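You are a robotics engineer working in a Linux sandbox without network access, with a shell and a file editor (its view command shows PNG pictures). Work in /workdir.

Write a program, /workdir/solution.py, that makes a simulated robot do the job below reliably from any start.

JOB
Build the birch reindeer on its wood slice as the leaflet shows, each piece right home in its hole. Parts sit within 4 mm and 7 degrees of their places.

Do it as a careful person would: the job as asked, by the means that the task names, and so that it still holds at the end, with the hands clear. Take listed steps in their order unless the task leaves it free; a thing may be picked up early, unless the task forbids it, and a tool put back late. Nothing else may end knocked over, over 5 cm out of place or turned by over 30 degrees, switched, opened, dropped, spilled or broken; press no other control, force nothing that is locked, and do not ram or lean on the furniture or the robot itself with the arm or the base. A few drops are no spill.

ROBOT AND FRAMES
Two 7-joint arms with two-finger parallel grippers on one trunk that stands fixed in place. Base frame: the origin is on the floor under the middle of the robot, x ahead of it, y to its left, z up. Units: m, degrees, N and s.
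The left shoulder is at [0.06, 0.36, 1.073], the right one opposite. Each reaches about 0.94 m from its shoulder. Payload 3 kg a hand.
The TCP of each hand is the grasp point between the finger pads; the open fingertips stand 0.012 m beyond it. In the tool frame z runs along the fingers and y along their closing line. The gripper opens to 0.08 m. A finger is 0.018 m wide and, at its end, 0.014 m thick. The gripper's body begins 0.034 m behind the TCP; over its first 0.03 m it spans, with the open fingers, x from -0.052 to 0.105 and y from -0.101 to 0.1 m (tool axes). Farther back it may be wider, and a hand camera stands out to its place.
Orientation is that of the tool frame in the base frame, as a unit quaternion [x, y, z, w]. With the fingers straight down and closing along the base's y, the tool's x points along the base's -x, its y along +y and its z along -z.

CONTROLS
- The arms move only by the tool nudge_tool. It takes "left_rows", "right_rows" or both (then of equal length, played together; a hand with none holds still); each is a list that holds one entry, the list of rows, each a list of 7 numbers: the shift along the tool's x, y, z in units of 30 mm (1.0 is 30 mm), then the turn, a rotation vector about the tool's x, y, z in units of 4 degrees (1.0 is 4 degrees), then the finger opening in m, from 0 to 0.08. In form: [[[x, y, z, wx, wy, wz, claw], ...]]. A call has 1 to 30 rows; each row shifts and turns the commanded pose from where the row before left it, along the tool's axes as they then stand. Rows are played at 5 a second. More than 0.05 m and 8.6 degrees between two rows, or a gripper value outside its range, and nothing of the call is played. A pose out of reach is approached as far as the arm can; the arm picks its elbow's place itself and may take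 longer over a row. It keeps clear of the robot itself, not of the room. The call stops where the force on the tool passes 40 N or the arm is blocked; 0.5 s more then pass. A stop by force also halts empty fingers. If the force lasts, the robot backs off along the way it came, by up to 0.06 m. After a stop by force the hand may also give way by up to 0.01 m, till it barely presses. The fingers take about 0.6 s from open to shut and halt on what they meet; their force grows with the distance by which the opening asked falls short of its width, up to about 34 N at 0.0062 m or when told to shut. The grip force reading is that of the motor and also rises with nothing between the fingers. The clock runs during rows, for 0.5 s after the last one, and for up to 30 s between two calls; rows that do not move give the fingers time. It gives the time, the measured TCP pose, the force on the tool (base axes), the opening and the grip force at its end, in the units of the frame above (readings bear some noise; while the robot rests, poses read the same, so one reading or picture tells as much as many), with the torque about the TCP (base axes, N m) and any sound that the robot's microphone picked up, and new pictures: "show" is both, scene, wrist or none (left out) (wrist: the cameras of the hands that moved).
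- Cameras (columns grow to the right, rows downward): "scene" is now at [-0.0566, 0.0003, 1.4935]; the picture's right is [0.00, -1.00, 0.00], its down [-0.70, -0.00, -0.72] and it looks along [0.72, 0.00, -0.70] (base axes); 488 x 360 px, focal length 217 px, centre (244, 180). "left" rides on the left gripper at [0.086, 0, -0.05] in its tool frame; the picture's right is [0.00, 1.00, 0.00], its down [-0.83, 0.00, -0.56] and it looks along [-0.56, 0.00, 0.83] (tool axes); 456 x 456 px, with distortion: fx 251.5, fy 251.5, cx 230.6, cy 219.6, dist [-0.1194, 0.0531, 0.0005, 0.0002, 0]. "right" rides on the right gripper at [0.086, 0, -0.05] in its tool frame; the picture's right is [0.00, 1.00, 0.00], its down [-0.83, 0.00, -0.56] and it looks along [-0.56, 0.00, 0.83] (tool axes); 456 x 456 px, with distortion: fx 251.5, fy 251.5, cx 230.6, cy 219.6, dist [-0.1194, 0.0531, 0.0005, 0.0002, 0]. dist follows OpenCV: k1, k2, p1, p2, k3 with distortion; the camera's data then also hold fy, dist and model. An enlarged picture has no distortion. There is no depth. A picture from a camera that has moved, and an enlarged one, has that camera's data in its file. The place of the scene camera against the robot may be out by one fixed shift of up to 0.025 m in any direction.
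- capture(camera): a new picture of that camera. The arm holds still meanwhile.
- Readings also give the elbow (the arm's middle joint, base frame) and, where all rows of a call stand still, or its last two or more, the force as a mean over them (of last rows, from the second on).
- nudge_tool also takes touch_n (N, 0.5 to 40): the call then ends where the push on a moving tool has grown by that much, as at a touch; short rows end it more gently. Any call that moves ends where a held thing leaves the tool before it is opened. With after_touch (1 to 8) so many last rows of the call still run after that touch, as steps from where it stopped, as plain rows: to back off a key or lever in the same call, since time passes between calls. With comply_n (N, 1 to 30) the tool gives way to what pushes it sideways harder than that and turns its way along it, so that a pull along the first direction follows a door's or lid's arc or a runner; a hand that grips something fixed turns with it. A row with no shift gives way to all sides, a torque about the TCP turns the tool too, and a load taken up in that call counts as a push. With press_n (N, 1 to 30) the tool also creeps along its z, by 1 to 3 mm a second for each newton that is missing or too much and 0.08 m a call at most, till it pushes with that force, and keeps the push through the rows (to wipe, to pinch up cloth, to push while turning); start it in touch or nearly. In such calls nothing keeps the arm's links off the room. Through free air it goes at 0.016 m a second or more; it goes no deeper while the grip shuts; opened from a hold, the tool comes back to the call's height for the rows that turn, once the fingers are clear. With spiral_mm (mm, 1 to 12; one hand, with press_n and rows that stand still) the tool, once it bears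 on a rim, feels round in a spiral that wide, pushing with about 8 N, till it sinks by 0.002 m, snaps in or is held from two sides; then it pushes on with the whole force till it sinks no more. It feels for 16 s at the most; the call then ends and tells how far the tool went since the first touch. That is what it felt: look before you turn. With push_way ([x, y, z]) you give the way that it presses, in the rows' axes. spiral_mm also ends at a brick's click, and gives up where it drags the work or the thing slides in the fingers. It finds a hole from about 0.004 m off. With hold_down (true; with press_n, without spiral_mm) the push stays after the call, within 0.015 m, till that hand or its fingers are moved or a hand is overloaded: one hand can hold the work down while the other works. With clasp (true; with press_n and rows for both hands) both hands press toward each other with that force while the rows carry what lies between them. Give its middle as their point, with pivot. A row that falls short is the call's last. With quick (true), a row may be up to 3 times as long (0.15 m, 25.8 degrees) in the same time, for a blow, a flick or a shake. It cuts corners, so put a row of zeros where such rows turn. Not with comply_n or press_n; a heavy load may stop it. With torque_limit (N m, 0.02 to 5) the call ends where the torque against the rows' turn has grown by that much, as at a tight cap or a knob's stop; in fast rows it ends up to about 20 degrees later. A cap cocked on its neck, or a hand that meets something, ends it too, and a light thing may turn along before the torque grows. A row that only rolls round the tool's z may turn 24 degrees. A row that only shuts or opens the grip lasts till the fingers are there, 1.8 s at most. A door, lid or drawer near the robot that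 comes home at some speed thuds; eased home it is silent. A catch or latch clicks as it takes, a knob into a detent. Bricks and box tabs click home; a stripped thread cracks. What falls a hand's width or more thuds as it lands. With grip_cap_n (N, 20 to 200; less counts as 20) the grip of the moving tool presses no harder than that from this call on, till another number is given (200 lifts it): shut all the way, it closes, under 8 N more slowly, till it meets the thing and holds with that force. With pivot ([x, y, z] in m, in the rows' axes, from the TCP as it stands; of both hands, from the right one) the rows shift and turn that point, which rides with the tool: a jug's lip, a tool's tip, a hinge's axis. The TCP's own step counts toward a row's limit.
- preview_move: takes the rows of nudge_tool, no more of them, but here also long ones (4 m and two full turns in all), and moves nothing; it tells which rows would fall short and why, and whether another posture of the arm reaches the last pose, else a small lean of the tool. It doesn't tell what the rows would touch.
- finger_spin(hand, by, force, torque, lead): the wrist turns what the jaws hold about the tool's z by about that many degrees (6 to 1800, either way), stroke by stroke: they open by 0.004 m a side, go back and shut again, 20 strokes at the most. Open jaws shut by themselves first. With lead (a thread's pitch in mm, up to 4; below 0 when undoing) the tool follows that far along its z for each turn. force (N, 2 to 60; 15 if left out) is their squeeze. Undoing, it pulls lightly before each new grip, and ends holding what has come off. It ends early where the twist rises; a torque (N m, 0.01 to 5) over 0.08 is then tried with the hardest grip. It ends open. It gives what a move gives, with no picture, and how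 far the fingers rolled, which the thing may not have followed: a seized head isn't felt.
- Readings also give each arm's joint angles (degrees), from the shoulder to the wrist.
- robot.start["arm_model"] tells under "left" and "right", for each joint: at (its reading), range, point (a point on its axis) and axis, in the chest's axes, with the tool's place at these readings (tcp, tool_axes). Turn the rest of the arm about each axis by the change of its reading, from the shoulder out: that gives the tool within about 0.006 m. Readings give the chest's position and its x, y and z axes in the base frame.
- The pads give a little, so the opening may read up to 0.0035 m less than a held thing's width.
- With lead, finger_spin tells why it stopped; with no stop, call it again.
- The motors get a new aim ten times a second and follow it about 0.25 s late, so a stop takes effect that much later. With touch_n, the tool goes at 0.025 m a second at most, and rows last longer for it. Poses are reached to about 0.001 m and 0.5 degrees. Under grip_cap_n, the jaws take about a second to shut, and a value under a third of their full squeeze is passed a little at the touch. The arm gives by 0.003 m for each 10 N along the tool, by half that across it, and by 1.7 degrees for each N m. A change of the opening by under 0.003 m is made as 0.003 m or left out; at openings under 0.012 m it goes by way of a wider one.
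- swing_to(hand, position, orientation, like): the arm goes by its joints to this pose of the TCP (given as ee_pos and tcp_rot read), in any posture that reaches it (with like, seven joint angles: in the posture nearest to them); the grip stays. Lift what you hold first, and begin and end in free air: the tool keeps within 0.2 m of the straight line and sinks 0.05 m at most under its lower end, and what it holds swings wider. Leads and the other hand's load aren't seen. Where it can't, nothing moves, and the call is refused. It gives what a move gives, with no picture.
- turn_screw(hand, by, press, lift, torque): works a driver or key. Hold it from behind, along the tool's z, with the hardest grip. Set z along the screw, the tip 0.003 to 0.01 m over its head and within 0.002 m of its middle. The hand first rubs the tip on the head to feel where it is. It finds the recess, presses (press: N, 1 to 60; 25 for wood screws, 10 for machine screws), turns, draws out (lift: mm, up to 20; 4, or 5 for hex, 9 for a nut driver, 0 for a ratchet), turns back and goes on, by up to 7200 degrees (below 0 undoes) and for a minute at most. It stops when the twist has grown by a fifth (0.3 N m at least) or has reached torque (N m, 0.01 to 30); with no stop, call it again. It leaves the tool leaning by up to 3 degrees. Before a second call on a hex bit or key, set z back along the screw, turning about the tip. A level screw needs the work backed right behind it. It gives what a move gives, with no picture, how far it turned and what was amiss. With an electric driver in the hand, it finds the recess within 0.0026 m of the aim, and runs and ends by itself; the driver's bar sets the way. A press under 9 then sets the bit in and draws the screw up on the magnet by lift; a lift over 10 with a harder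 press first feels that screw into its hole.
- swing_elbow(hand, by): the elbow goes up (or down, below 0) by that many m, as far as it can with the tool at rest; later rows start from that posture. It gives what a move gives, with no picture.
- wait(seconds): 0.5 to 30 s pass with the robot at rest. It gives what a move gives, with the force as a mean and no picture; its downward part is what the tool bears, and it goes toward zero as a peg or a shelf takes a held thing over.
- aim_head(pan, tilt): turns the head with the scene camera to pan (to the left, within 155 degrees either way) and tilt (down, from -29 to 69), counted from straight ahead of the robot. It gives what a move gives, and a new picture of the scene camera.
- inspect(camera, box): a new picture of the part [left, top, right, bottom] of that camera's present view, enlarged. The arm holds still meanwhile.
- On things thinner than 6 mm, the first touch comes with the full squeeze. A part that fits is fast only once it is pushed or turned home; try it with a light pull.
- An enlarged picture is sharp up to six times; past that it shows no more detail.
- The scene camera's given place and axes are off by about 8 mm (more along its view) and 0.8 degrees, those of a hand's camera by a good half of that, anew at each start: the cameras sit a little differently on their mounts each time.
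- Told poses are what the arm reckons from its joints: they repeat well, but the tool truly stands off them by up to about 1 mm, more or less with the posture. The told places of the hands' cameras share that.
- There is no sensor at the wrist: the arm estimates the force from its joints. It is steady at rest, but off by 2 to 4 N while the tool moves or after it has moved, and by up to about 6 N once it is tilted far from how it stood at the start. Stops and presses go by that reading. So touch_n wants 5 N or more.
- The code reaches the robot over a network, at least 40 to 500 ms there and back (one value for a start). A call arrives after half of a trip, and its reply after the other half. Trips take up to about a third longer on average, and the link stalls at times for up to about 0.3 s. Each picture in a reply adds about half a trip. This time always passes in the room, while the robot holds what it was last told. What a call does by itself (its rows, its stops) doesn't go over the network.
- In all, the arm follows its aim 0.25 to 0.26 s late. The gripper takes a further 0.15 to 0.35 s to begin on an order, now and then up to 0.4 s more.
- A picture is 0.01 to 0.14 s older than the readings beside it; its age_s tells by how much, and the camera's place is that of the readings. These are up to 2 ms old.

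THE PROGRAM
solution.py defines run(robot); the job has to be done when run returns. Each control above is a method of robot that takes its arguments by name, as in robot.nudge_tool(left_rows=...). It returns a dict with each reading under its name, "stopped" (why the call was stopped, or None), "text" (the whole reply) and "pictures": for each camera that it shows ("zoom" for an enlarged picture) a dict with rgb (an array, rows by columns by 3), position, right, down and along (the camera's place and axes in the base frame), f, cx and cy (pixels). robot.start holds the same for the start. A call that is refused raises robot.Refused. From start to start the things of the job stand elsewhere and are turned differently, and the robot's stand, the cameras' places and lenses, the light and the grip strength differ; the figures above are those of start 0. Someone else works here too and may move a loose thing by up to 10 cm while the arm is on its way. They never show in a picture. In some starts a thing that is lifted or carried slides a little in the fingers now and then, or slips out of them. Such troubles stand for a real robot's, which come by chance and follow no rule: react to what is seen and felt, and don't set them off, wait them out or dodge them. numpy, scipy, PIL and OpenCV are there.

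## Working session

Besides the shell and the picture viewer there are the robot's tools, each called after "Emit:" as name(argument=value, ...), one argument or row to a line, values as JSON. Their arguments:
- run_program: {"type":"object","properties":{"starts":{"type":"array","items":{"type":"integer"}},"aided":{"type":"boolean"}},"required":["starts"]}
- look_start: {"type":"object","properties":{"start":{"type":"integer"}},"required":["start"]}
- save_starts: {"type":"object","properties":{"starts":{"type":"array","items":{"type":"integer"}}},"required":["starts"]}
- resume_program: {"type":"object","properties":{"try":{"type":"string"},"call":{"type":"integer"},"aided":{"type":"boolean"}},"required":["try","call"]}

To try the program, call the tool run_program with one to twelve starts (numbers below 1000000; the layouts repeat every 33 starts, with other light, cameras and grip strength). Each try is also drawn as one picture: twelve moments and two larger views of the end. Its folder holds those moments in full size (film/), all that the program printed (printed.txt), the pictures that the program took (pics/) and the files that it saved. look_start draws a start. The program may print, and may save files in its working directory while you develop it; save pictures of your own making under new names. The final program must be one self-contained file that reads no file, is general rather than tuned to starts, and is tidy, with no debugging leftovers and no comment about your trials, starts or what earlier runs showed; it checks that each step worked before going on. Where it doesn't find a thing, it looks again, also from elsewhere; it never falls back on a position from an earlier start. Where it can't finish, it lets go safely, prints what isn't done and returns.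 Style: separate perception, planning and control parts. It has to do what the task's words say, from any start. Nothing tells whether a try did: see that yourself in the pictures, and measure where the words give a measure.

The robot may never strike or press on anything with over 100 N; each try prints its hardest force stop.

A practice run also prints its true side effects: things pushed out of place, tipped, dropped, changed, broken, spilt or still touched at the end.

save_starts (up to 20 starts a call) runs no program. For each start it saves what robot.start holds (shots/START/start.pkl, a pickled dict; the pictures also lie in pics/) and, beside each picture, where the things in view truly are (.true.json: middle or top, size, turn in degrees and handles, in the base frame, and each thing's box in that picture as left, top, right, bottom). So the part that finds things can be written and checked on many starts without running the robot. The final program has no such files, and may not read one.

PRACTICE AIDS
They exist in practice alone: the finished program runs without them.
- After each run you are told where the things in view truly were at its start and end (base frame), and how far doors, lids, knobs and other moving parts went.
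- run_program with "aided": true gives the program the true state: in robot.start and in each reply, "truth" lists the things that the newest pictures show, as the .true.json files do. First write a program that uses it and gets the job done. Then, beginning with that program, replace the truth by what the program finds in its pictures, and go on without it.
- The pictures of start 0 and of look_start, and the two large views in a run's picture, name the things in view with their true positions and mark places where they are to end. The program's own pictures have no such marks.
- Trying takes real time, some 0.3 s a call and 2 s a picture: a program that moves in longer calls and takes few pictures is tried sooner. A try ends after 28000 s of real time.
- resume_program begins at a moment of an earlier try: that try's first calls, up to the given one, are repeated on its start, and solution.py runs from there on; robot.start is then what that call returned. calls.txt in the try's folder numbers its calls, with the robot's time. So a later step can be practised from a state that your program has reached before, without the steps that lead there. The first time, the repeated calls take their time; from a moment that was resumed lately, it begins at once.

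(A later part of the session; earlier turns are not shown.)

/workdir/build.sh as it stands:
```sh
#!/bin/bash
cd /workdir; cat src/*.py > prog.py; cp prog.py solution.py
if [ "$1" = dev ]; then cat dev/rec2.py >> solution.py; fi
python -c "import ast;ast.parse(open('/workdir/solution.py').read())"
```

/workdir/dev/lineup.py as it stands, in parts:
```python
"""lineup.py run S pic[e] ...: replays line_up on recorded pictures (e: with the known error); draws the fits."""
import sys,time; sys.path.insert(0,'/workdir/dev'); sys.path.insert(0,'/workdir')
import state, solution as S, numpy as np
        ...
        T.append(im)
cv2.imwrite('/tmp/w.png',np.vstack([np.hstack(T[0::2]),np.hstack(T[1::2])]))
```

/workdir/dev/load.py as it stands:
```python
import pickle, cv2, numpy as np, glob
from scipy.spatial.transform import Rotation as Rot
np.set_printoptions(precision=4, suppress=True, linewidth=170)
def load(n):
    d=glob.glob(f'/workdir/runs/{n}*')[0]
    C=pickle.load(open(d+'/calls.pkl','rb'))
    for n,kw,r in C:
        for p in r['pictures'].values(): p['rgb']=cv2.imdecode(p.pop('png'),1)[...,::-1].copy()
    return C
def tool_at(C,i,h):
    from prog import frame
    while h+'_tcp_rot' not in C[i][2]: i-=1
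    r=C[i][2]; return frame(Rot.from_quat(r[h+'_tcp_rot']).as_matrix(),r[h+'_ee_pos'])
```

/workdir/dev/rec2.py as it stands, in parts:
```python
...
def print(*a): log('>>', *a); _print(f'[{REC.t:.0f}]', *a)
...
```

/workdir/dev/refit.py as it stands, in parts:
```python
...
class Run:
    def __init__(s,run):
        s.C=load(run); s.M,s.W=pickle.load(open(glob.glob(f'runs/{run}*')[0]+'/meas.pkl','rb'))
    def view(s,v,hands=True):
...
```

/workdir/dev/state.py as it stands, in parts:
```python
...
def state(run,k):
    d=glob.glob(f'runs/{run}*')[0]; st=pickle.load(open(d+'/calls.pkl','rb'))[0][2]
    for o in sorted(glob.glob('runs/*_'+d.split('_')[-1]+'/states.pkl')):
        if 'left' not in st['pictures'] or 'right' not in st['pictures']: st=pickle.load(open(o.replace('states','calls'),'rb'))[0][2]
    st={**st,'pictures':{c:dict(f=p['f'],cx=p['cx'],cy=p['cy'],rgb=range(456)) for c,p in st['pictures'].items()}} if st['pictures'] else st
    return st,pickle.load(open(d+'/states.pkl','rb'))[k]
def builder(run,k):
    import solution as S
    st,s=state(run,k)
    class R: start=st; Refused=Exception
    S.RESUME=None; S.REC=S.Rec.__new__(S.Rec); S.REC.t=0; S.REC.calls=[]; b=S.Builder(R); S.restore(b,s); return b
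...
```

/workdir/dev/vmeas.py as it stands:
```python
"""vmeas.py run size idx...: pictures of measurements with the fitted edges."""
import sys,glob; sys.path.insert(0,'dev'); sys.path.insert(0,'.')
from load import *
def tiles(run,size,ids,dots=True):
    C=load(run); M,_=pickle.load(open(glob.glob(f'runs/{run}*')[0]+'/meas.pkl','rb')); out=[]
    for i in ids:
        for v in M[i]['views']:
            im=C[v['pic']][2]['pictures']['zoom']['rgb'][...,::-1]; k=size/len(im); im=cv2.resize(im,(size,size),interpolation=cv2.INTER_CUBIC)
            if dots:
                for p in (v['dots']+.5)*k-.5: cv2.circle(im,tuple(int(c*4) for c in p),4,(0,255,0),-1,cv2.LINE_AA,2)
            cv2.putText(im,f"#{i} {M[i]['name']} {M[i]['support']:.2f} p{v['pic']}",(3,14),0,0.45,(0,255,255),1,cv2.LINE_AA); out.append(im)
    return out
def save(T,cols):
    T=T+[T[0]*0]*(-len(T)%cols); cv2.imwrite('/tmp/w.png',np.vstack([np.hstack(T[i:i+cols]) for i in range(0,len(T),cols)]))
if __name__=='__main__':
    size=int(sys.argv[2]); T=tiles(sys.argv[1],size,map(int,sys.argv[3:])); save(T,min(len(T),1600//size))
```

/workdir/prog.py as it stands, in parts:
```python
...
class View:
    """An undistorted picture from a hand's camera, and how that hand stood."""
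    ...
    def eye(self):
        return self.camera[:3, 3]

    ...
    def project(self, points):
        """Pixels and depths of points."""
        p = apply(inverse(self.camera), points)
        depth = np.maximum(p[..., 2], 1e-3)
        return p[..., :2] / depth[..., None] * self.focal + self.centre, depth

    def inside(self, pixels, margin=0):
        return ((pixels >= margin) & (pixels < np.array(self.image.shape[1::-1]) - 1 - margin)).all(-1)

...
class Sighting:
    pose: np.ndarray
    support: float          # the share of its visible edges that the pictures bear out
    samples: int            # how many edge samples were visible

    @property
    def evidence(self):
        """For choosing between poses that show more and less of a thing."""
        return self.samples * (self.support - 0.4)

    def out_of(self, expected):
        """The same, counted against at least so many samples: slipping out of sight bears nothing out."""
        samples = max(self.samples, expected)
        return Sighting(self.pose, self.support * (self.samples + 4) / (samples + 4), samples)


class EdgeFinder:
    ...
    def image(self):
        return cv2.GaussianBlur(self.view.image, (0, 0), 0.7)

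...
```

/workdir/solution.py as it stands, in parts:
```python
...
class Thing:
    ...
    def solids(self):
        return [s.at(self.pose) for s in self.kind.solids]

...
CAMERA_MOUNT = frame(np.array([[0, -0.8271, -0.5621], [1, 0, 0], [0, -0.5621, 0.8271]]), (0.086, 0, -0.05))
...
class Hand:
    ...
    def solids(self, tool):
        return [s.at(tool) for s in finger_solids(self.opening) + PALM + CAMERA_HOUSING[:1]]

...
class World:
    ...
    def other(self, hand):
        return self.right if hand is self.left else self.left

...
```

```bash
cd /workdir && awk '$1>=611 && $1<=835' runs/031_start101/log.txt | grep -v "SLID" | cut -c1-330 | head -50
```

```text
 629.8    !! 334 ['heard: thud']
 631.5 measure #61 tail FALLEN x2 sup 0.61 n96 d [0.8 0.2 0.6] [-0. -0. -0.] 
 631.5 measure #62 tail STANDING x2 sup 0.54 n154 d [ 0.  -0.3  0.4] [ 0.1 -0.  -0. ] 
 631.5 measure #63 tail FALLEN x2 sup 0.54 n168 d [-0.   0.3  0.2] [ 0.  0. -0.] 
 631.5 >> Setback: the tail is not where it was.
 631.5 -- S14 call 336 take_stock
 698.5 find slice[725  81 763]82 
 698.5 plan_review [array([-0.25,  0.08,  0.21]), array([-0.05, -0.26,  0.21])] (2.2s)
 710.8 measure #64 slice GUIDE x1 sup 0.82 n321 d [-0.  -0.7  0.7] [-0.4  0.2 -0.7] 
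 718.9 measure #65 slice GUIDE x1 sup 0.79 n288 d [-0.   0.6 -0.5] [ 0.4 -0.4  0.5] 
 718.9 measure #66 tail SEATED x2 sup 0.32 n100 d [-0.1  0.   1.8] [ 0.1 -0.1  0. ] 
 718.9 measure #67 leg SEATED x2 sup 0.67 n50 d [ 0.3 -0.   0. ] [ 0.4 -0.7  0. ] 
 718.9 check leg proud 0.4 twist 0.0 
 718.9 measure #68 leg SEATED x2 sup 0.85 n83 d [-0.1  0.2 -0. ] [-0.2  0.2  0. ] 
 718.9 check leg proud 0.5 twist 0.0 
 718.9 measure #69 leg SEATED x2 sup 0.79 n16 d [ 0.4 -0.1 -0. ] [ 0.1  0.5 -0. ] 
 718.9 check leg proud 0.0 twist 0.0 
 718.9 measure #70 leg SEATED x2 sup 0.70 n60 d [-0.5 -0.3  0.1] [-0.2  0.9 -0. ] 
 718.9 check leg proud -0.3 twist 0.0 
 718.9 measure #71 body SEATED x2 sup 0.89 n271 d [ 0. -0.  0.] [-0.   0.  -0.1] 
 718.9 check body proud 0.9 twist 0.0 
 718.9 measure #72 neck SEATED x2 sup 0.81 n186 d [-0.  -0.1  0.1] [-0.2  0.4  0. ] 
 718.9 check neck proud 0.4 twist 0.0 
 718.9 find head[638 227 753]143 collar[597 128 746]0 leg block[707 381 759]99 antler block[ 716 -117  759]175 nose[ 645 -166  766]0 antler[ 710 -188  760]-6 antler[ 713 -143  760]-6 tail[821 171 751]86! (7.7s)
 718.9 -- S15 call 381 add tail
 718.9 plan_rescue tail NONE (4.7s)
 718.9 plan_fetch tail NONE (10.2s)
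 718.9 >> Setback: no way was found to bring the tail to its place.
 718.9 -- S16 call 381 take_stock
 817.3 find slice[725  80 763]81 
 817.3 plan_review [array([-0.25, -0.08,  0.21]), array([-0.17,  0.19,  0.21])] (1.9s)
 827.2 measure #73 slice GUIDE x1 sup 0.79 n324 d [-0.4 -0.2 -0.5] [ 0.3 -0.2  0.2] 
 833.0 measure #74 slice GUIDE x1 sup 0.85 n328 d [-0.5  0.5 -0.7] [0.1 0.2 0. ] 
 833.0 measure #75 tail SEATED x2 sup 0.26 n101 d [-1.8  0.1  2.3] [-0.  0. -0.] 
 833.0 measure #76 leg SEATED x2 sup 0.80 n43 d [-0.1 -0.  -0. ] [ 0.3 -0.   0. ] 
 833.0 check leg proud 0.4 twist 0.0 
 833.0 measure #77 leg SEATED x2 sup 0.69 n94 d [0.1 0.  0. ] [-0.1 -0.3 -0. ] 
 833.0 check leg proud 0.5 twist -0.0 
 833.0 measure #78 leg SEATED x2 sup 0.73 n44 d [0.4 0.  0. ] [-0.  -0.5  0. ] 
 833.0 check leg proud 0.6 twist -0.0 
 833.0 measure #79 leg SEATED x2 sup 0.84 n90 d [-0.2 -0.   0. ] [-0.4 -0.   0. ] 
 833.0 check leg proud -0.3 twist 0.0 
 833.0 measure #80 body SEATED x2 sup 0.90 n266 d [-0.   0.  -0.1] [-0.3  0.1  0.1] 
 833.0 check body proud 0.9 twist 0.1 
 833.0 measure #81 neck SEATED x2 sup 0.79 n188 d [ 0.2  0.1 -0.2] [ 0.  -0.1 -0. ] 
 833.0 check neck proud 0.3 twist 0.0 
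 833.0 find head[638 226 753]143 collar[597 128 746]0 leg block[707 381 759]99 nose[ 644 -166  766]0 antler block[ 716 -117  759]175 antler[ 710 -188  760]-6 antler[ 713 -143  760]-6 tail[821 171 751]-137! (6.1s)
 833.0 -- S17 call 431 add tail
 833.0 plan_rescue tail NONE (3.2s)
 833.0 plan_fetch tail NONE (7.3s)
```

View /workdir/runs/031_start101/film.png

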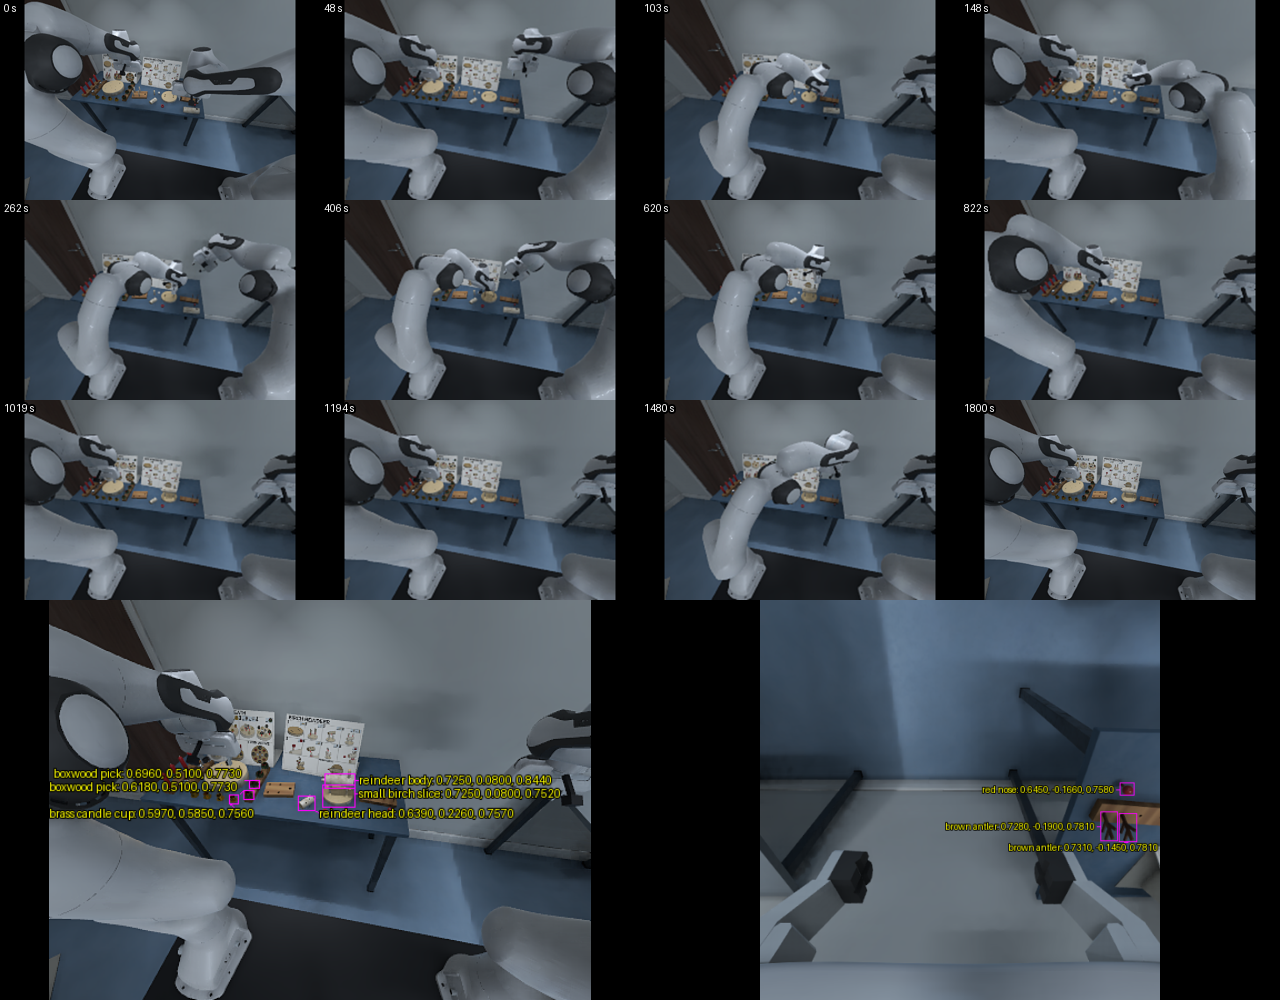

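```bash
cd /workdir && export OMP_NUM_THREADS=1 && cat > dev/spot.py <<'EOF'
"""spot.py run first last x y z [r]: crops around a point from all zoom pictures in a call range."""
import sys,glob; sys.path.insert(0,'/workdir/dev'); sys.path.insert(0,'/workdir')
from load import *
from prog import *
run=sys.argv[1]; C=load(run); P=np.array(list(map(float,sys.argv[4:7]))); R=float(sys.argv[7]) if len(sys.argv)>7 else 0.07
M,W=pickle.load(open(glob.glob(f'/workdir/runs/{run}*')[0]+'/meas.pkl','rb')); T=[]
import state
mounts=dict(zip(('left','right'),[h['mount'] for h in pickle.load(open(glob.glob(f'/workdir/runs/{run}*')[0]+'/states.pkl','rb'))[-1]['hands']]))
for i in range(int(sys.argv[2]),int(sys.argv[3])+1):
    n,kw,r=C[i]
    if n!='inspect': continue
    z=r['pictures']['zoom']; h=kw['camera']; v=View(z['rgb'],z['f'],np.array([z['cx'],z['cy']])-.5,tool_at(C,i,h),mounts[h],[])
    c,d=v.project(P)
    if not v.inside(c,-20): continue
    k=190/(R*v.focal/d); A=np.array([[k,0,190-k*c[0]],[0,k,190-k*c[1]]]); im=cv2.warpAffine(v.image[...,::-1],A,(380,380),flags=cv2.INTER_CUBIC)
    cv2.putText(im,f'{i} {h} {v.eye.round(2)}',(3,14),0,0.45,(0,255,255),1,cv2.LINE_AA); T.append(im)
T=T[:8]; cols=min(4,len(T)); T=T+[T[0]*0]*(-len(T)%cols); cv2.imwrite('/tmp/w.png',np.vstack([np.hstack(T[i:i+cols]) for i in range(0,len(T),cols)]))
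EOF
python dev/spot.py 031_start101 328 381 0.82 0.172 0.755 0.09; python dev/near.py 031_start101 611 640 | cut -c1-200
```

```text
326 615.7 swing r [ 0.63 -0.34  1.01] [ -7  15   2 108  25  74 -29] {}
327 618.3 swing r [ 0.5  -0.5   1.06] [-18 -14   0 136   0  58 -18] {}
328 620.0 nudge r [ 0.5  -0.5   1.06] [-18 -14   0 136   0  58 -18] {}
329 621.4 nudge l [0.72 0.04 0.96] [ 24  41   2  75  -1  64 -48] {'P-clutter@0': 14}
330 622.9 nudge l [0.72 0.04 1.02] [ 24  38   2  70  -2  72 -48] {'P-clutter@0': 15}
331 625.4 swing l [0.7  0.23 1.02] [   0   25    4   93   29   71 -113] {}
332 627.7 nudge l [0.7  0.23 0.86] [   0   38    6   97   32   55 -121] {}
334 629.8 swing l [0.76 0.22 0.83] [   1   50    6   80   29   59 -117] {}
335 631.5 nudge l [0.76 0.22 0.83] [   1   50    6   80   29   59 -117] {}
337 636.5 nudge l [0.76 0.22 0.83] [   1   50    6   80   29   59 -117] {}
338 638.6 nudge l [0.76 0.22 1.05] [   1   35    5   74   27   78 -107] {}
```

View /tmp/w.png

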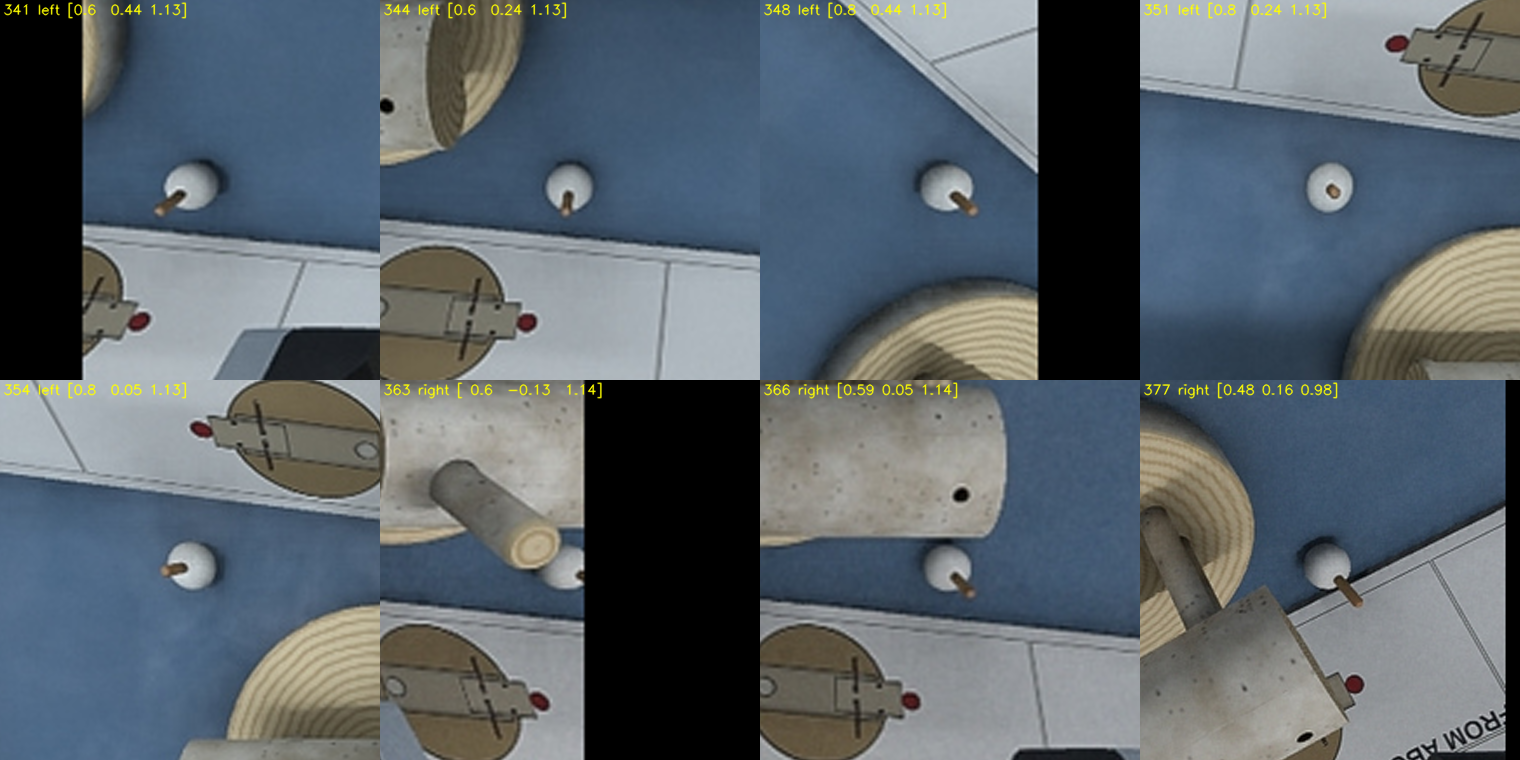

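```bash
cd /workdir && export OMP_NUM_THREADS=1 && cat dev/why.py; cat dev/vworld.py | head -30; python dev/vworld.py 031_start101:1
```

```text
import sys; sys.path.insert(0,'dev')
from mock import *
from builtins import print
def why(b,hand,goal,floor):
    w=b.world; arm,hulls,space=hand.arm,hand.hulls,space_of(w,hand)
    (gq,),_=arm.solve([goal])
    def parts(pose,q):
        sp=arm.spines(q[None])[0]; d=space.tree.query(sp)[0]-ARM_RADIUS-ARM_MARGIN
        return np.array([space.room(hulls,pose,sp,0.03)[0],d.min(),d.argmin()*1e-3]+[h.clearance((space.points-pose[:3,3])@pose[:3,:3],0.03) for h in hulls])*1e3
    print('from',hand.tool[:3,3],'z',hand.tool[:3,2],'load',hand.load and hand.load.kind.name,'q',np.degrees(hand.joints).round())
    print('to',goal[:3,3],'z',goal[:3,2],'q',np.degrees(gq).round(), 'slice',w.slice.position,'other',w.other(hand).tool[:3,3])
    for level in w.table+np.array([0.11,0.19,0.27,0.39]):
        (a,qa),(bb,qb)=raised(hand,hand.tool,hand.joints,level),raised(hand,goal,gq,level)
        for name,end,top,j in (('up',hand.tool,a,hand.joints),('down',goal,bb,gq)):
            ps=[end]+line(end,top,0.015); q,_=arm.solve(ps,j); r=np.array([parts(p,x) for p,x in zip(ps,q)]); k=np.delete(r,2,1).min(1).argmin()
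            print(f'{level-w.table:.2f}',name,'start',r[0].round(),'worst',k,r[k].round())
        q=np.linspace(qa,qb,29); r=np.array([parts(p,x) for p,x in zip(arm.forward(q)[0],q)]); k=np.delete(r,2,1).min(1).argmin(); print('     across',k,r[k].round())
if __name__=='__main__':
  for a in sys.argv[1:]:
    n,k=map(int,a.split(':')); b,hand,goal,floor,w=failed(n,k); sys.stdout.write(f'== {a} {w}\n'); why(b,hand,goal,floor)
import sys,glob,pickle; sys.path.insert(0,'.')
from prog import *
def draw(W):
    s=1100; im=np.full((int(0.6*s),int(1.2*s),3),255,'u1')
    def px(p): return np.c_[(0.66-p[:,1])*s,(1.04-p[:,0])*s].astype(int)
    C=W['clutter']; C=C[np.argsort(C[:,2])]
    col=cv2.applyColorMap(np.clip((C[:,2]-W['table'])/0.275*255,0,255).astype('u1')[:,None],cv2.COLORMAP_JET)[:,0]
    for p,c in zip(px(C),col): cv2.circle(im,tuple(map(int,p)),3,tuple(map(int,c)),-1)
    K={k.name:k for k in KINDS}
    for n,P in W['things']:
        cv2.polylines(im,[cv2.convexHull(px(apply(P,K[n].points)))],True,(0,0,0),1)
    for x in np.arange(0.5,1.01,0.1): cv2.putText(im,f'{x:.1f}',(0,int((1.04-x)*s)),0,0.4,(0,0,0))
    return im
if __name__=='__main__':
    ims=[]
    for a in sys.argv[1:]:
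        n,_,i=a.partition(':'); M,Ws=pickle.load(open(glob.glob(f'runs/{n}*')[0]+'/meas.pkl','rb')); ims.append(draw(Ws[int(i or 0)])); print(len(Ws),len(Ws[0]['clutter']))
    cv2.imwrite('/tmp/w.png',np.vstack(ims))
12 13315
```

View /tmp/w.png

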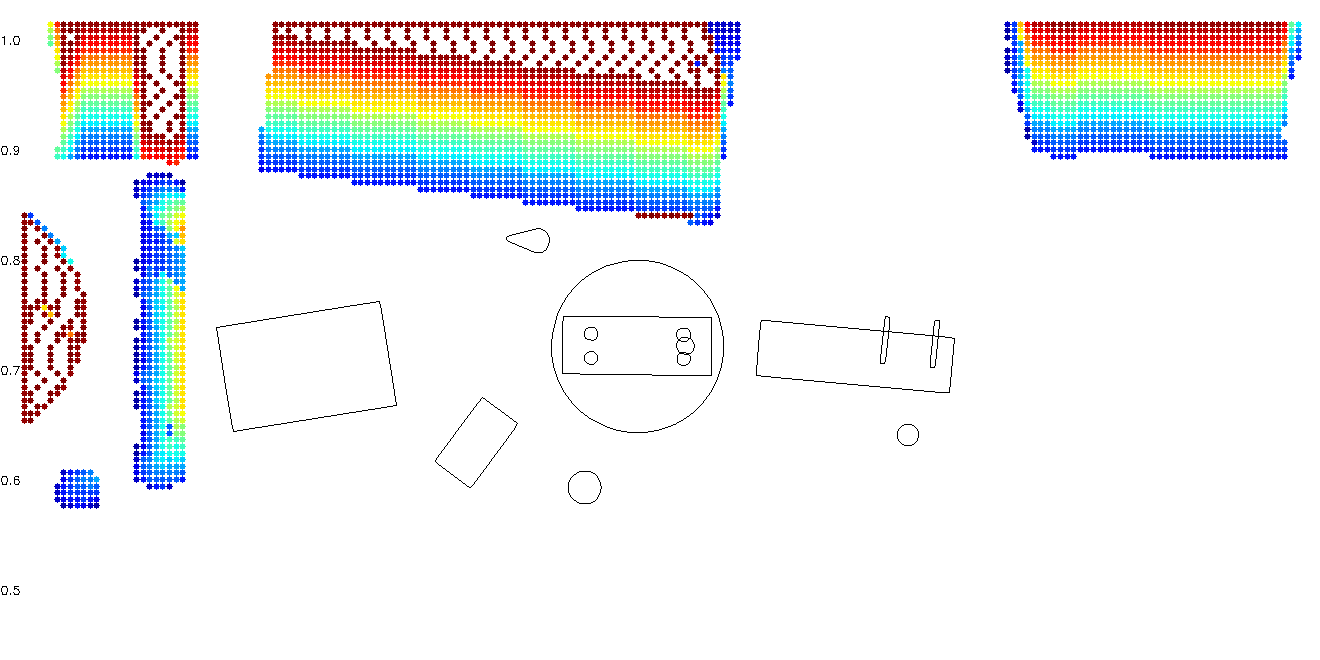

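```bash
cd /workdir && export OMP_NUM_THREADS=1 && awk '$1>=1027 && $1<=1081' runs/031_start115/log.txt | cut -c1-170 | head -24; python dev/vmeas.py 031_start115 520 122 130 131; python - <<'EOF'
import sys; sys.path.insert(0,'dev'); sys.path.insert(0,'.')
from load import *
from prog import *
C=load('031_start115')
for i in range(685,693):
    n,kw,r=C[i]; t=tool_at(C,i,'right'); print(i,n,t[:3,3].round(3),t[:3,2].round(2),t[:3,0].round(2), kw.get('like') and np.round(kw['like']), np.round(r.get('right_joint angles',[0])), len(kw.get('right_rows',[[]])[0]))
t=tool_at(C,690,'left'); print(t[:3,3],t[:3,2],t[:3,0])
print(C[686][2]['text'][:600])
EOF
```

```text
1045.1 measure #120 antler STANDING x2 sup 0.68 n343 d [ 0.3 -0.7  1.8] [ 0.4 -0.2 -0.6] 
1045.1 measure #121 antler STANDING x2 sup 0.42 n451 d [ 2.5 -1.2 -1. ] [ 0.2 -0.7 -0.9] 
1051.4 home_in miss [ 0.25 -0.27 -0.07] 0.33 
1052.6 take width 3.2 
1054.2 -- S28 call 678 pass_on
1074.3 measure #122 antler LOAD x1 sup 0.58 n63 d [ 0.6  0.1 -1.1] [ 0.2 -1.2  0.6] 
1074.3 measure #123 antler SLID x1 sup 0.57 n63 d [ 0.3  0.  -0.1] [ 0.4 -0.5  0.6] 
1074.3 measure #124 antler SLID x1 sup 0.43 n78 d [-6.4  0.   6.5] [0.5 2.2 0.5] 
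1074.3 measure #125 antler SLID x1 sup 0.70 n49 d [2.1 0.  1.9] [0.3 5.6 0.6] 
1074.3 measure #126 antler SLID x1 sup 0.76 n102 d [-1.6  0.9 -0.1] [ 0.4  1.  -0.7] 
1074.3 measure #127 antler SLID x1 sup 0.68 n47 d [ 0.1  0.  -2.7] [-0.8  1.   0.4] 
1074.3 measure #128 antler SLID x1 sup 0.65 n134 d [-11.7   0.9  -2.8] [  0.3 -12.5  -0.7] 
1074.3 measure #129 antler SLID x1 sup 0.70 n64 d [ 5.9  0.  -0.6] [-0.9  4.5  0.2] 
1074.3 measure #130 antler PASSING x1 sup 0.67 n223 d [-2.1 -0.7  1.7] [-0.  -0.6  0.5] 
1079.5    !! 691 ["stopped in row 5 (right hand): the force on the tool changed by as much as was asked (hand on the other arm); the commanded pose now lies on the row's 
1080.5 >> Setback: the right hand was stopped: stopped in row 5 (right hand): the force on the tool changed by as much as was asked (hand on the other arm); the commanded
1080.5 -- S29 call 692 take_stock
685 swing_to [ 0.57  -0.234  1.065] [ 0.08 -0.01 -1.  ] [-0.96 -0.25 -0.08] [ 14.  -6.  -0. 128.  -2.  54.   1.] [ 13.  -6.   1. 127.  -2.  54.   0.] 0
686 swing_to [0.468 0.061 1.063] [ 0.15  0.08 -0.99] [-0.85 -0.49 -0.17] [ 47.   2.  -0. 120.  -4.  49.  19.] [ 28.   2.  18. 120.  -5.  49.  20.] 0
687 nudge_tool [0.467 0.062 1.007] [ 0.15  0.08 -0.99] [-0.85 -0.49 -0.17] None [ 29.   7.  18. 123.  -8.  41.  22.] 5
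688 inspect [0.467 0.062 1.007] [ 0.15  0.08 -0.99] [-0.85 -0.49 -0.17] None [0] 0
689 inspect [0.467 0.062 1.007] [ 0.15  0.08 -0.99] [-0.85 -0.49 -0.17] None [0] 0
690 nudge_tool [0.485 0.074 1.018] [-0.25 -0.14 -0.96] [-0.83 -0.48  0.29] None [29. 24. 18. 93. -3. 80. 17.] 8
691 nudge_tool [0.483 0.073 1.009] [-0.22 -0.12 -0.97] [-0.83 -0.49  0.25] None [28. 22. 18. 96. -3. 76. 17.] 11
692 nudge_tool [0.487 0.076 1.014] [-0.3  -0.18 -0.94] [-0.81 -0.47  0.35] None [29. 27. 18. 88. -3. 86. 18.] 2
[0.5076 0.0879 0.9569] [-0.8586 -0.5031 -0.0987] [-0.0839 -0.0521  0.9951]
t: 1071.9
left_ee_pos: [0.4999, 0.0803, 0.9593]
left_tcp_rot: [-0.197, 0.741, -0.167, -0.62]
left_ft_force: [0.0, -1.3, 0.3]
left_wrist_torque: [0.08, 0.14, -0.03]
left_width: 0.0032
left_grip_force: 41.1
left_joint angles: [11.4, 38.4, 2.9, 94.7, 46.9, 112.7, 34.1]
left_elbow: [0.3151, 0.304, 1.269]
right_ee_pos: [0.4675, 0.0607, 1.0628]
right_tcp_rot: [-0.257, 0.963, 0.021, 0.084]
right_ft_force: [0.2, 1.7, 0.1]
right_wrist_torque: [-0.18, 0.1, 0.06]
right_width: 0.0161
right_grip_force: 0.1
right_joint angles: [28.4, 2.4, 18.4, 119.6, -5.0, 48.8, 19.8]
right_elbow: [0.1279, -0.294, 1.3851]
```

View /tmp/w.png

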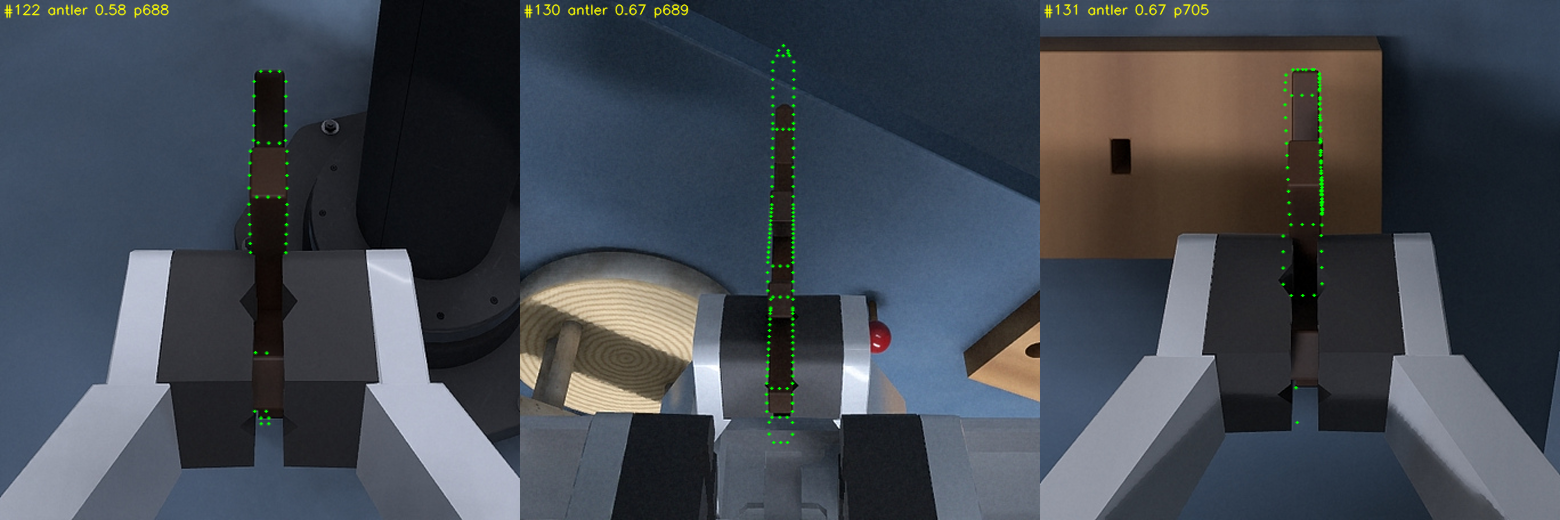

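```bash
cd /workdir && export OMP_NUM_THREADS=1 && grep -E " find .*(antler)|plan_fetch antler|plan_facing" runs/031_start115/log.txt | cut -c1-420 | head -9; echo; grep -E " find .*(antler)|plan_fetch antler|plan_facing" runs/031_start107/log.txt | cut -c1-420 | head -9; python dev/spot.py 031_start115 710 760 0.741 -0.159 0.742 0.08
```

```text
 151.4 find head[822 303 754]-120 collar[643  30 747]0 antler block[746 -57 760]-173 leg block[670 414 760]92 leg[700 416 788]0 nose[704 258 766]0 leg[699 471 788]0 antler[748 -83 760]8 body[852 -81 757]-76 neck[689  71 770]0 tail[676 134 769]0 antler[ 754 -127  760]7 leg[639 414 788]0 leg[637 470 788]0 (6.1s)
 151.4 plan_facing -97 ['body'] (21.9s)
 473.6 find body[656 -77 757]-77 head[823 303 754]-121 collar[642  29 747]0 leg block[670 415 760]92 nose[704 257 766]0 leg[699 471 788]0 antler[748 -84 760]9 neck[690  71 770]0 tail[676 134 769]0 antler[ 753 -128  760]8 leg[750 276 747]99! (11.2s)
 875.3 plan_fetch antler NONE (2.8s)
 955.4 find antler block[745 -55 760]7 leg block[670 415 760]92 nose[704 257 766]0 antler[747 -84 760]9 antler[ 754 -128  760]8 (4.1s)
 955.4 plan_fetch antler left 1.1 tilt 30 grip [10.  0. 28.]  
1026.8 plan_fetch antler left 10.1 tilt 60 grip [ 3.  0. 42.] P 
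1189.2 find antler block[745 -56 760]-174 leg block[669 415 760]91 nose[704 257 766]0 antler[894 536 760]-165 (4.4s)
1189.2 plan_fetch antler NONE (1.8s)

 151.9 find antler block[ 716 -242  760]-2 collar[787 107 747]0 body[ 593 -196  757]-62 head[596  85 754]-99 leg[660 251 788]0 leg[716 273 788]0 leg block[689 262 760]-68 leg[697 323 788]0 nose[689  94 766]0 leg[641 301 788]0 antler[ 715 -270  760]2 neck[737  89 770]0 tail[ 794 -161  769]0 antler[783 422 760]-127 (6.3s)
 151.9 plan_facing -97 [] (13.5s)
 834.4 plan_fetch antler right 0.1 tilt 0 grip [10.  0. 28.]  
 893.8 plan_fetch antler NONE (1.8s)
 973.2 find antler block[ 715 -244  760]-2 leg block[689 262 760]-68 nose[690  94 766]0 antler[ 713 -315  760]-3 (3.3s)
 973.2 plan_fetch antler right 0.0 tilt 0 grip [10.  0. 28.]  
```

View /tmp/w.png

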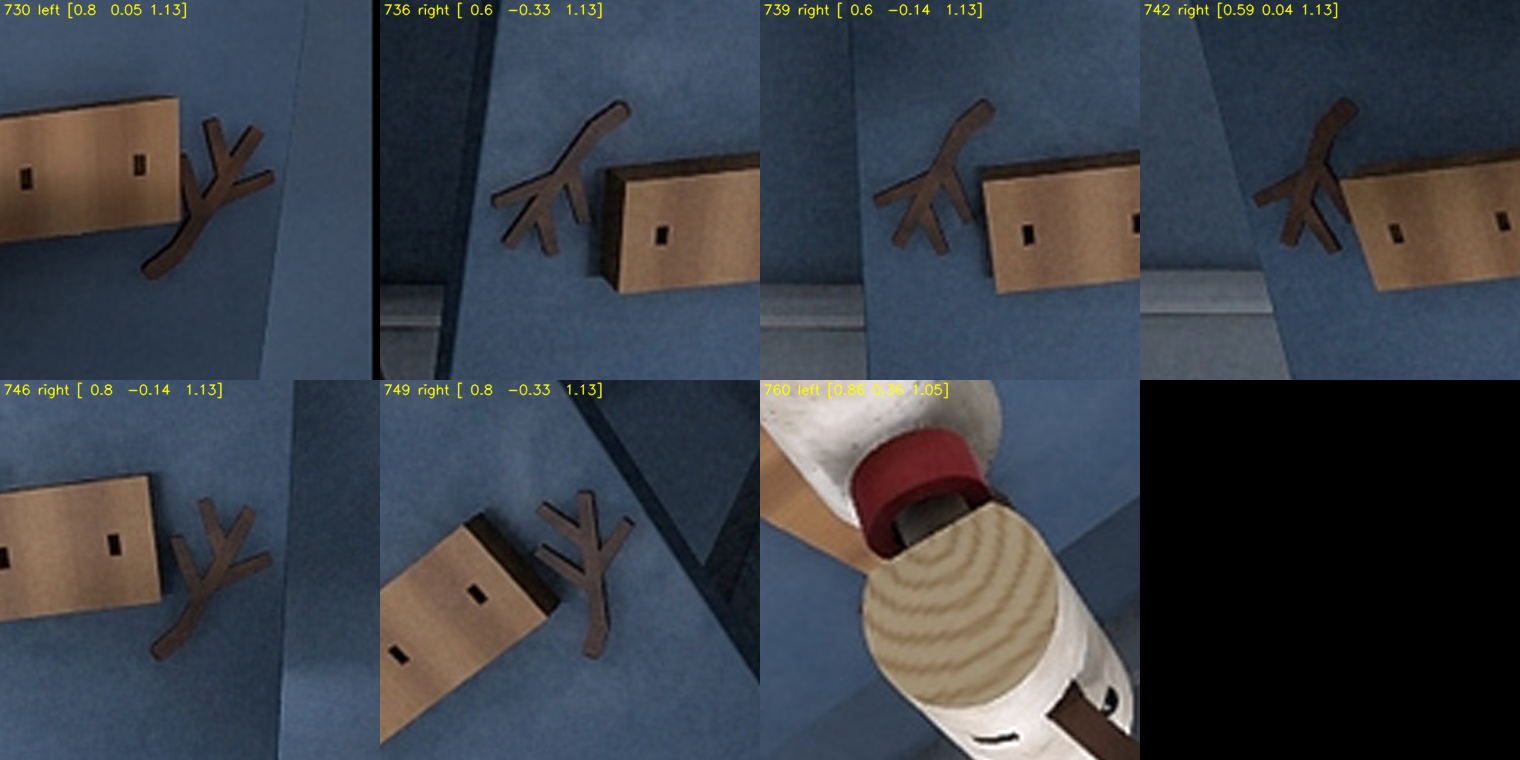

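```bash
cd /workdir && export OMP_NUM_THREADS=1 && cat dev/tsurvey.py | head -40; cat dev/vsurvey.py | head -30; ls runs | tr '\n' ' '; du -sh runs
```

```text
import sys,time; sys.path.insert(0,'dev'); sys.path.insert(0,'.')
from col import survey_data,RUNS,MOUNT
from prog import *
import prog
NAMES={'small birch slice':SLICE,'thin birch leg':LEG,'reindeer body':BODY,'thick birch neck':NECK,'red collar ring':COLLAR,'reindeer head':HEAD,'brown antler':ANTLER,'red nose':NOSE,'white pompom tail':TAIL,'antler block':ANTLER_BLOCK,'leg block':LEG_BLOCK}
def mkview(p,T,h,mount,opening=0.08): return View(p['rgb'].astype('f4'),p['f'],np.array([p['cx'],p['cy']])-0.5,h,T,opening,mount)
def true_things(tr):
    out=[]
    for t in tr:
        k=NAMES.get(t['name'])
        if k is None: continue
        P=shift(*t['centre'][:2],0.74)@turn(Z,t['yaw']+(0 if k is ANTLER else 180))@k.rests[0]
        if k is ANTLER: P=P@at_mm(-16.8)
        if not any(o.kind is k and np.linalg.norm(o.position-P[:3,3])<0.01 for o in out): out.append(Thing(k,P))
    return out
def pseudo_calibrate(V,TT):
    # mounts from truth, by maximising template scores
    mounts={}
    for h in HANDS:
        vs=[mkview(p,T,hh,CAMERA_MOUNT) for p,T,hh in V if hh==h]; S=Survey(vs,0.74)
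        S.shares=[np.stack([cv2.GaussianBlur(c,(0,0),2) for c in s]) for s in S.shares]
        pts={}
        for t in TT:
            if t.kind is ANTLER: continue
            tp=template_of(t.kind,0); pts.setdefault(t.kind.colour,[[],[]]); pts[t.kind.colour][0].append(apply(t.pose,tp.inside)); pts[t.kind.colour][1].append(apply(t.pose,tp.outside))
        pts={c:[np.concatenate(a) for a in v] for c,v in pts.items()}
        def f(x):
            for v in vs: v.mount=twisted(CAMERA_MOUNT,x*[.004,.004,.004,.008,.008,.008])
            return -sum(np.nansum(S.sample(a,c)[0]-0.5)-np.nansum(S.sample(b,c)[0]-0.5) for c,(a,b) in pts.items())
        rng=np.random.default_rng(0); x=np.zeros(6); b=f(x)
        for i in range(500):
            y=x+rng.normal(size=6)*0.6*(1-i/520)**2; v=f(y)
            if v<b: x,b=y,v
        f(x); mounts[h]=vs[0].mount
    return mounts
if __name__=='__main__':
  import pickle,os
  MO=pickle.load(open('dev/mounts.pkl','rb')) if os.path.exists('dev/mounts.pkl') else {}
  for name in (RUNS if len(sys.argv)<2 else [r for r in RUNS if r[-2:] in sys.argv[1:]]):
    V,tr=survey_data(name); TT=true_things(tr)
from tsurvey import *
import pickle
MO=pickle.load(open('dev/mounts.pkl','rb')); rows=[]
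for a in sys.argv[1:]:
    s,k=a.split(':'); name=[r for r in RUNS if r[-2:]==s][0]; V,tr=survey_data(name)
    S=Survey([mkview(p,T,h,MO[name][h]) for p,T,h in V],0.74); k=int(k); sh=S.shares[k]
    cl=np.clip(sh[PALE][...,None]*[200,200,200]+sh[WOOD][...,None]*[200,120,0]+sh[RED][...,None]*[255,0,0],0,255); cl=cl*(1-sh[DARK][...,None])+sh[DARK][...,None]*[0,255,0]; cl[S.blind[k]]=[0,0,120]
    rows.append(np.vstack([V[k][0]['rgb'],cl.astype('u1')]))
cv2.imwrite('pics/m1.png',cv2.resize(np.hstack(rows),None,fx=0.8,fy=0.8,interpolation=cv2.INTER_AREA)[...,::-1])
002_start1 004_start1 005_start1 006_start20 007_start20 008_start20 009_start20 010_start20 011_start20 012_start20 013_start20 014_start33 014_start34 015_start37 015_start38 015_start42 015_start46 015_start49 015_start53 015_start59 015_start60 015_start61 015_start62 016_start53 017_start53 018_start53 018_start65 019_start53 020_start53 020_start65 021_start53 022_start53 023_start53 024_start53 025_start82 025_start90 025_start94 025_start95 026_start94 027_start94 028_start70 028_start75 028_start79 028_start82 028_start93 029_start93 030_start82 031_start101 031_start102 031_start105 031_start106 031_start107 031_start115 1.5G	runs
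```

```bash
cd /workdir && export OMP_NUM_THREADS=1 && cat > dev/surveys.py <<'EOF'
"""Recorded surveys: cache(), and get(name) -> (builder, views, recorded things)."""
import sys,glob,os,pickle; sys.path.insert(0,'/workdir/dev'); sys.path.insert(0,'/workdir')
from load import *
import state, solution as S
from solution import *
from builtins import print
def cache(run):
    d=glob.glob(f'/workdir/runs/{run}*')[0]; C=load(run); M,W=pickle.load(open(d+'/meas.pkl','rb')); St=pickle.load(open(d+'/states.pkl','rb')); last=None
    for i,w in enumerate(W):
        k=next((k for k,s in enumerate(St) if s['t']>=w['t']-1e-6 and s['slice']),None)
        if k is None: continue
        key=(len(St[k]['built']),); 
        if i>2 and key==last: continue
        last=key; V=[]
        for j in range(St[k]['call'],0,-1):
            n,kw,r=C[j]
            if n=='inspect' and kw['box'][2]-kw['box'][0]==342 and kw['box'][1]==0:
                T=tool_at(C,j,kw['camera']); eye=(T@CAMERA_MOUNT)[:3,3]
                if abs(eye[2]-1.13)<0.012 and min(abs(eye[0]-0.6),abs(eye[0]-0.8))<0.02:
                    if any(np.linalg.norm(v['T'][:3,3]-T[:3,3])<0.02 for v in V): break
                    z=r['pictures']['zoom']; o='left' if kw['camera']=='right' else 'right'
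                    V.append(dict(rgb=z['rgb'],f=z['f'],c=np.array([z['cx'],z['cy']])-.5,T=T,h=kw['camera'],O=tool_at(C,j,o),j=j))
        if V: pickle.dump((run,k,i,V[::-1],w['things']),open(f'/workdir/dev/sv/{run}_{i}.pkl','wb'))
def get(name):
    run,k,i,V,things=pickle.load(open(f'/workdir/dev/sv/{name}.pkl','rb')); b=state.builder(run,k); w=b.world
    if i==0 and not w.built: w.foreign=np.zeros((0,3)); w.extent=None
    views=[]
    for v in V:
        h=w.left if v['h']=='left' else w.right; h.opening=w.other(h).opening=0.08
        views.append(View(v['rgb'].astype('f4'),v['f'],v['c'],v['T'],h.mount,h.solids(v['T'])[:-1]+w.other(h).solids(v['O'])))
    return b,views,things
def names(): return sorted(os.path.basename(f)[:-4] for f in glob.glob('/workdir/dev/sv/*.pkl'))
if __name__=='__main__':
    os.makedirs('/workdir/dev/sv',exist_ok=True)
    for run in sys.argv[1:]:
        try: cache(run)
        except Exception as e: print(run,repr(e))
    print(names())
EOF
./build.sh dev; python dev/surveys.py $(ls runs | grep -E "^0(15|18|20|2[3-9]|3)")
```

```text
015_start37 FileNotFoundError(2, 'No such file or directory')
015_start38 FileNotFoundError(2, 'No such file or directory')
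015_start42 FileNotFoundError(2, 'No such file or directory')
015_start46 FileNotFoundError(2, 'No such file or directory')
015_start49 FileNotFoundError(2, 'No such file or directory')
015_start53 FileNotFoundError(2, 'No such file or directory')
015_start59 FileNotFoundError(2, 'No such file or directory')
015_start60 FileNotFoundError(2, 'No such file or directory')
015_start61 FileNotFoundError(2, 'No such file or directory')
015_start62 FileNotFoundError(2, 'No such file or directory')
018_start53 FileNotFoundError(2, 'No such file or directory')
018_start65 FileNotFoundError(2, 'No such file or directory')
['020_start53_0', '020_start53_1', '020_start53_2', '020_start65_0', '020_start65_1', '020_start65_2', '025_start82_0', '025_start82_1', '025_start82_2', '025_start90_0', '025_start94_0', '025_start94_1', '025_start94_2', '025_start95_0', '028_start70_0', '028_start75_0', '028_start75_1', '028_start79_0', '028_start82_0', '028_start82_1', '028_start82_2', '028_start93_0', '028_start93_1', '028_start93_2', '030_start82_0', '030_start82_1', '030_start82_2', '031_start101_0', '031_start101_1', '031_start101_2', '031_start102_0', '031_start105_0', '031_start106_0', '031_start107_0', '031_start107_1', '031_start115_0', '031_start115_1', '031_start115_2', '031_start115_3']
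```

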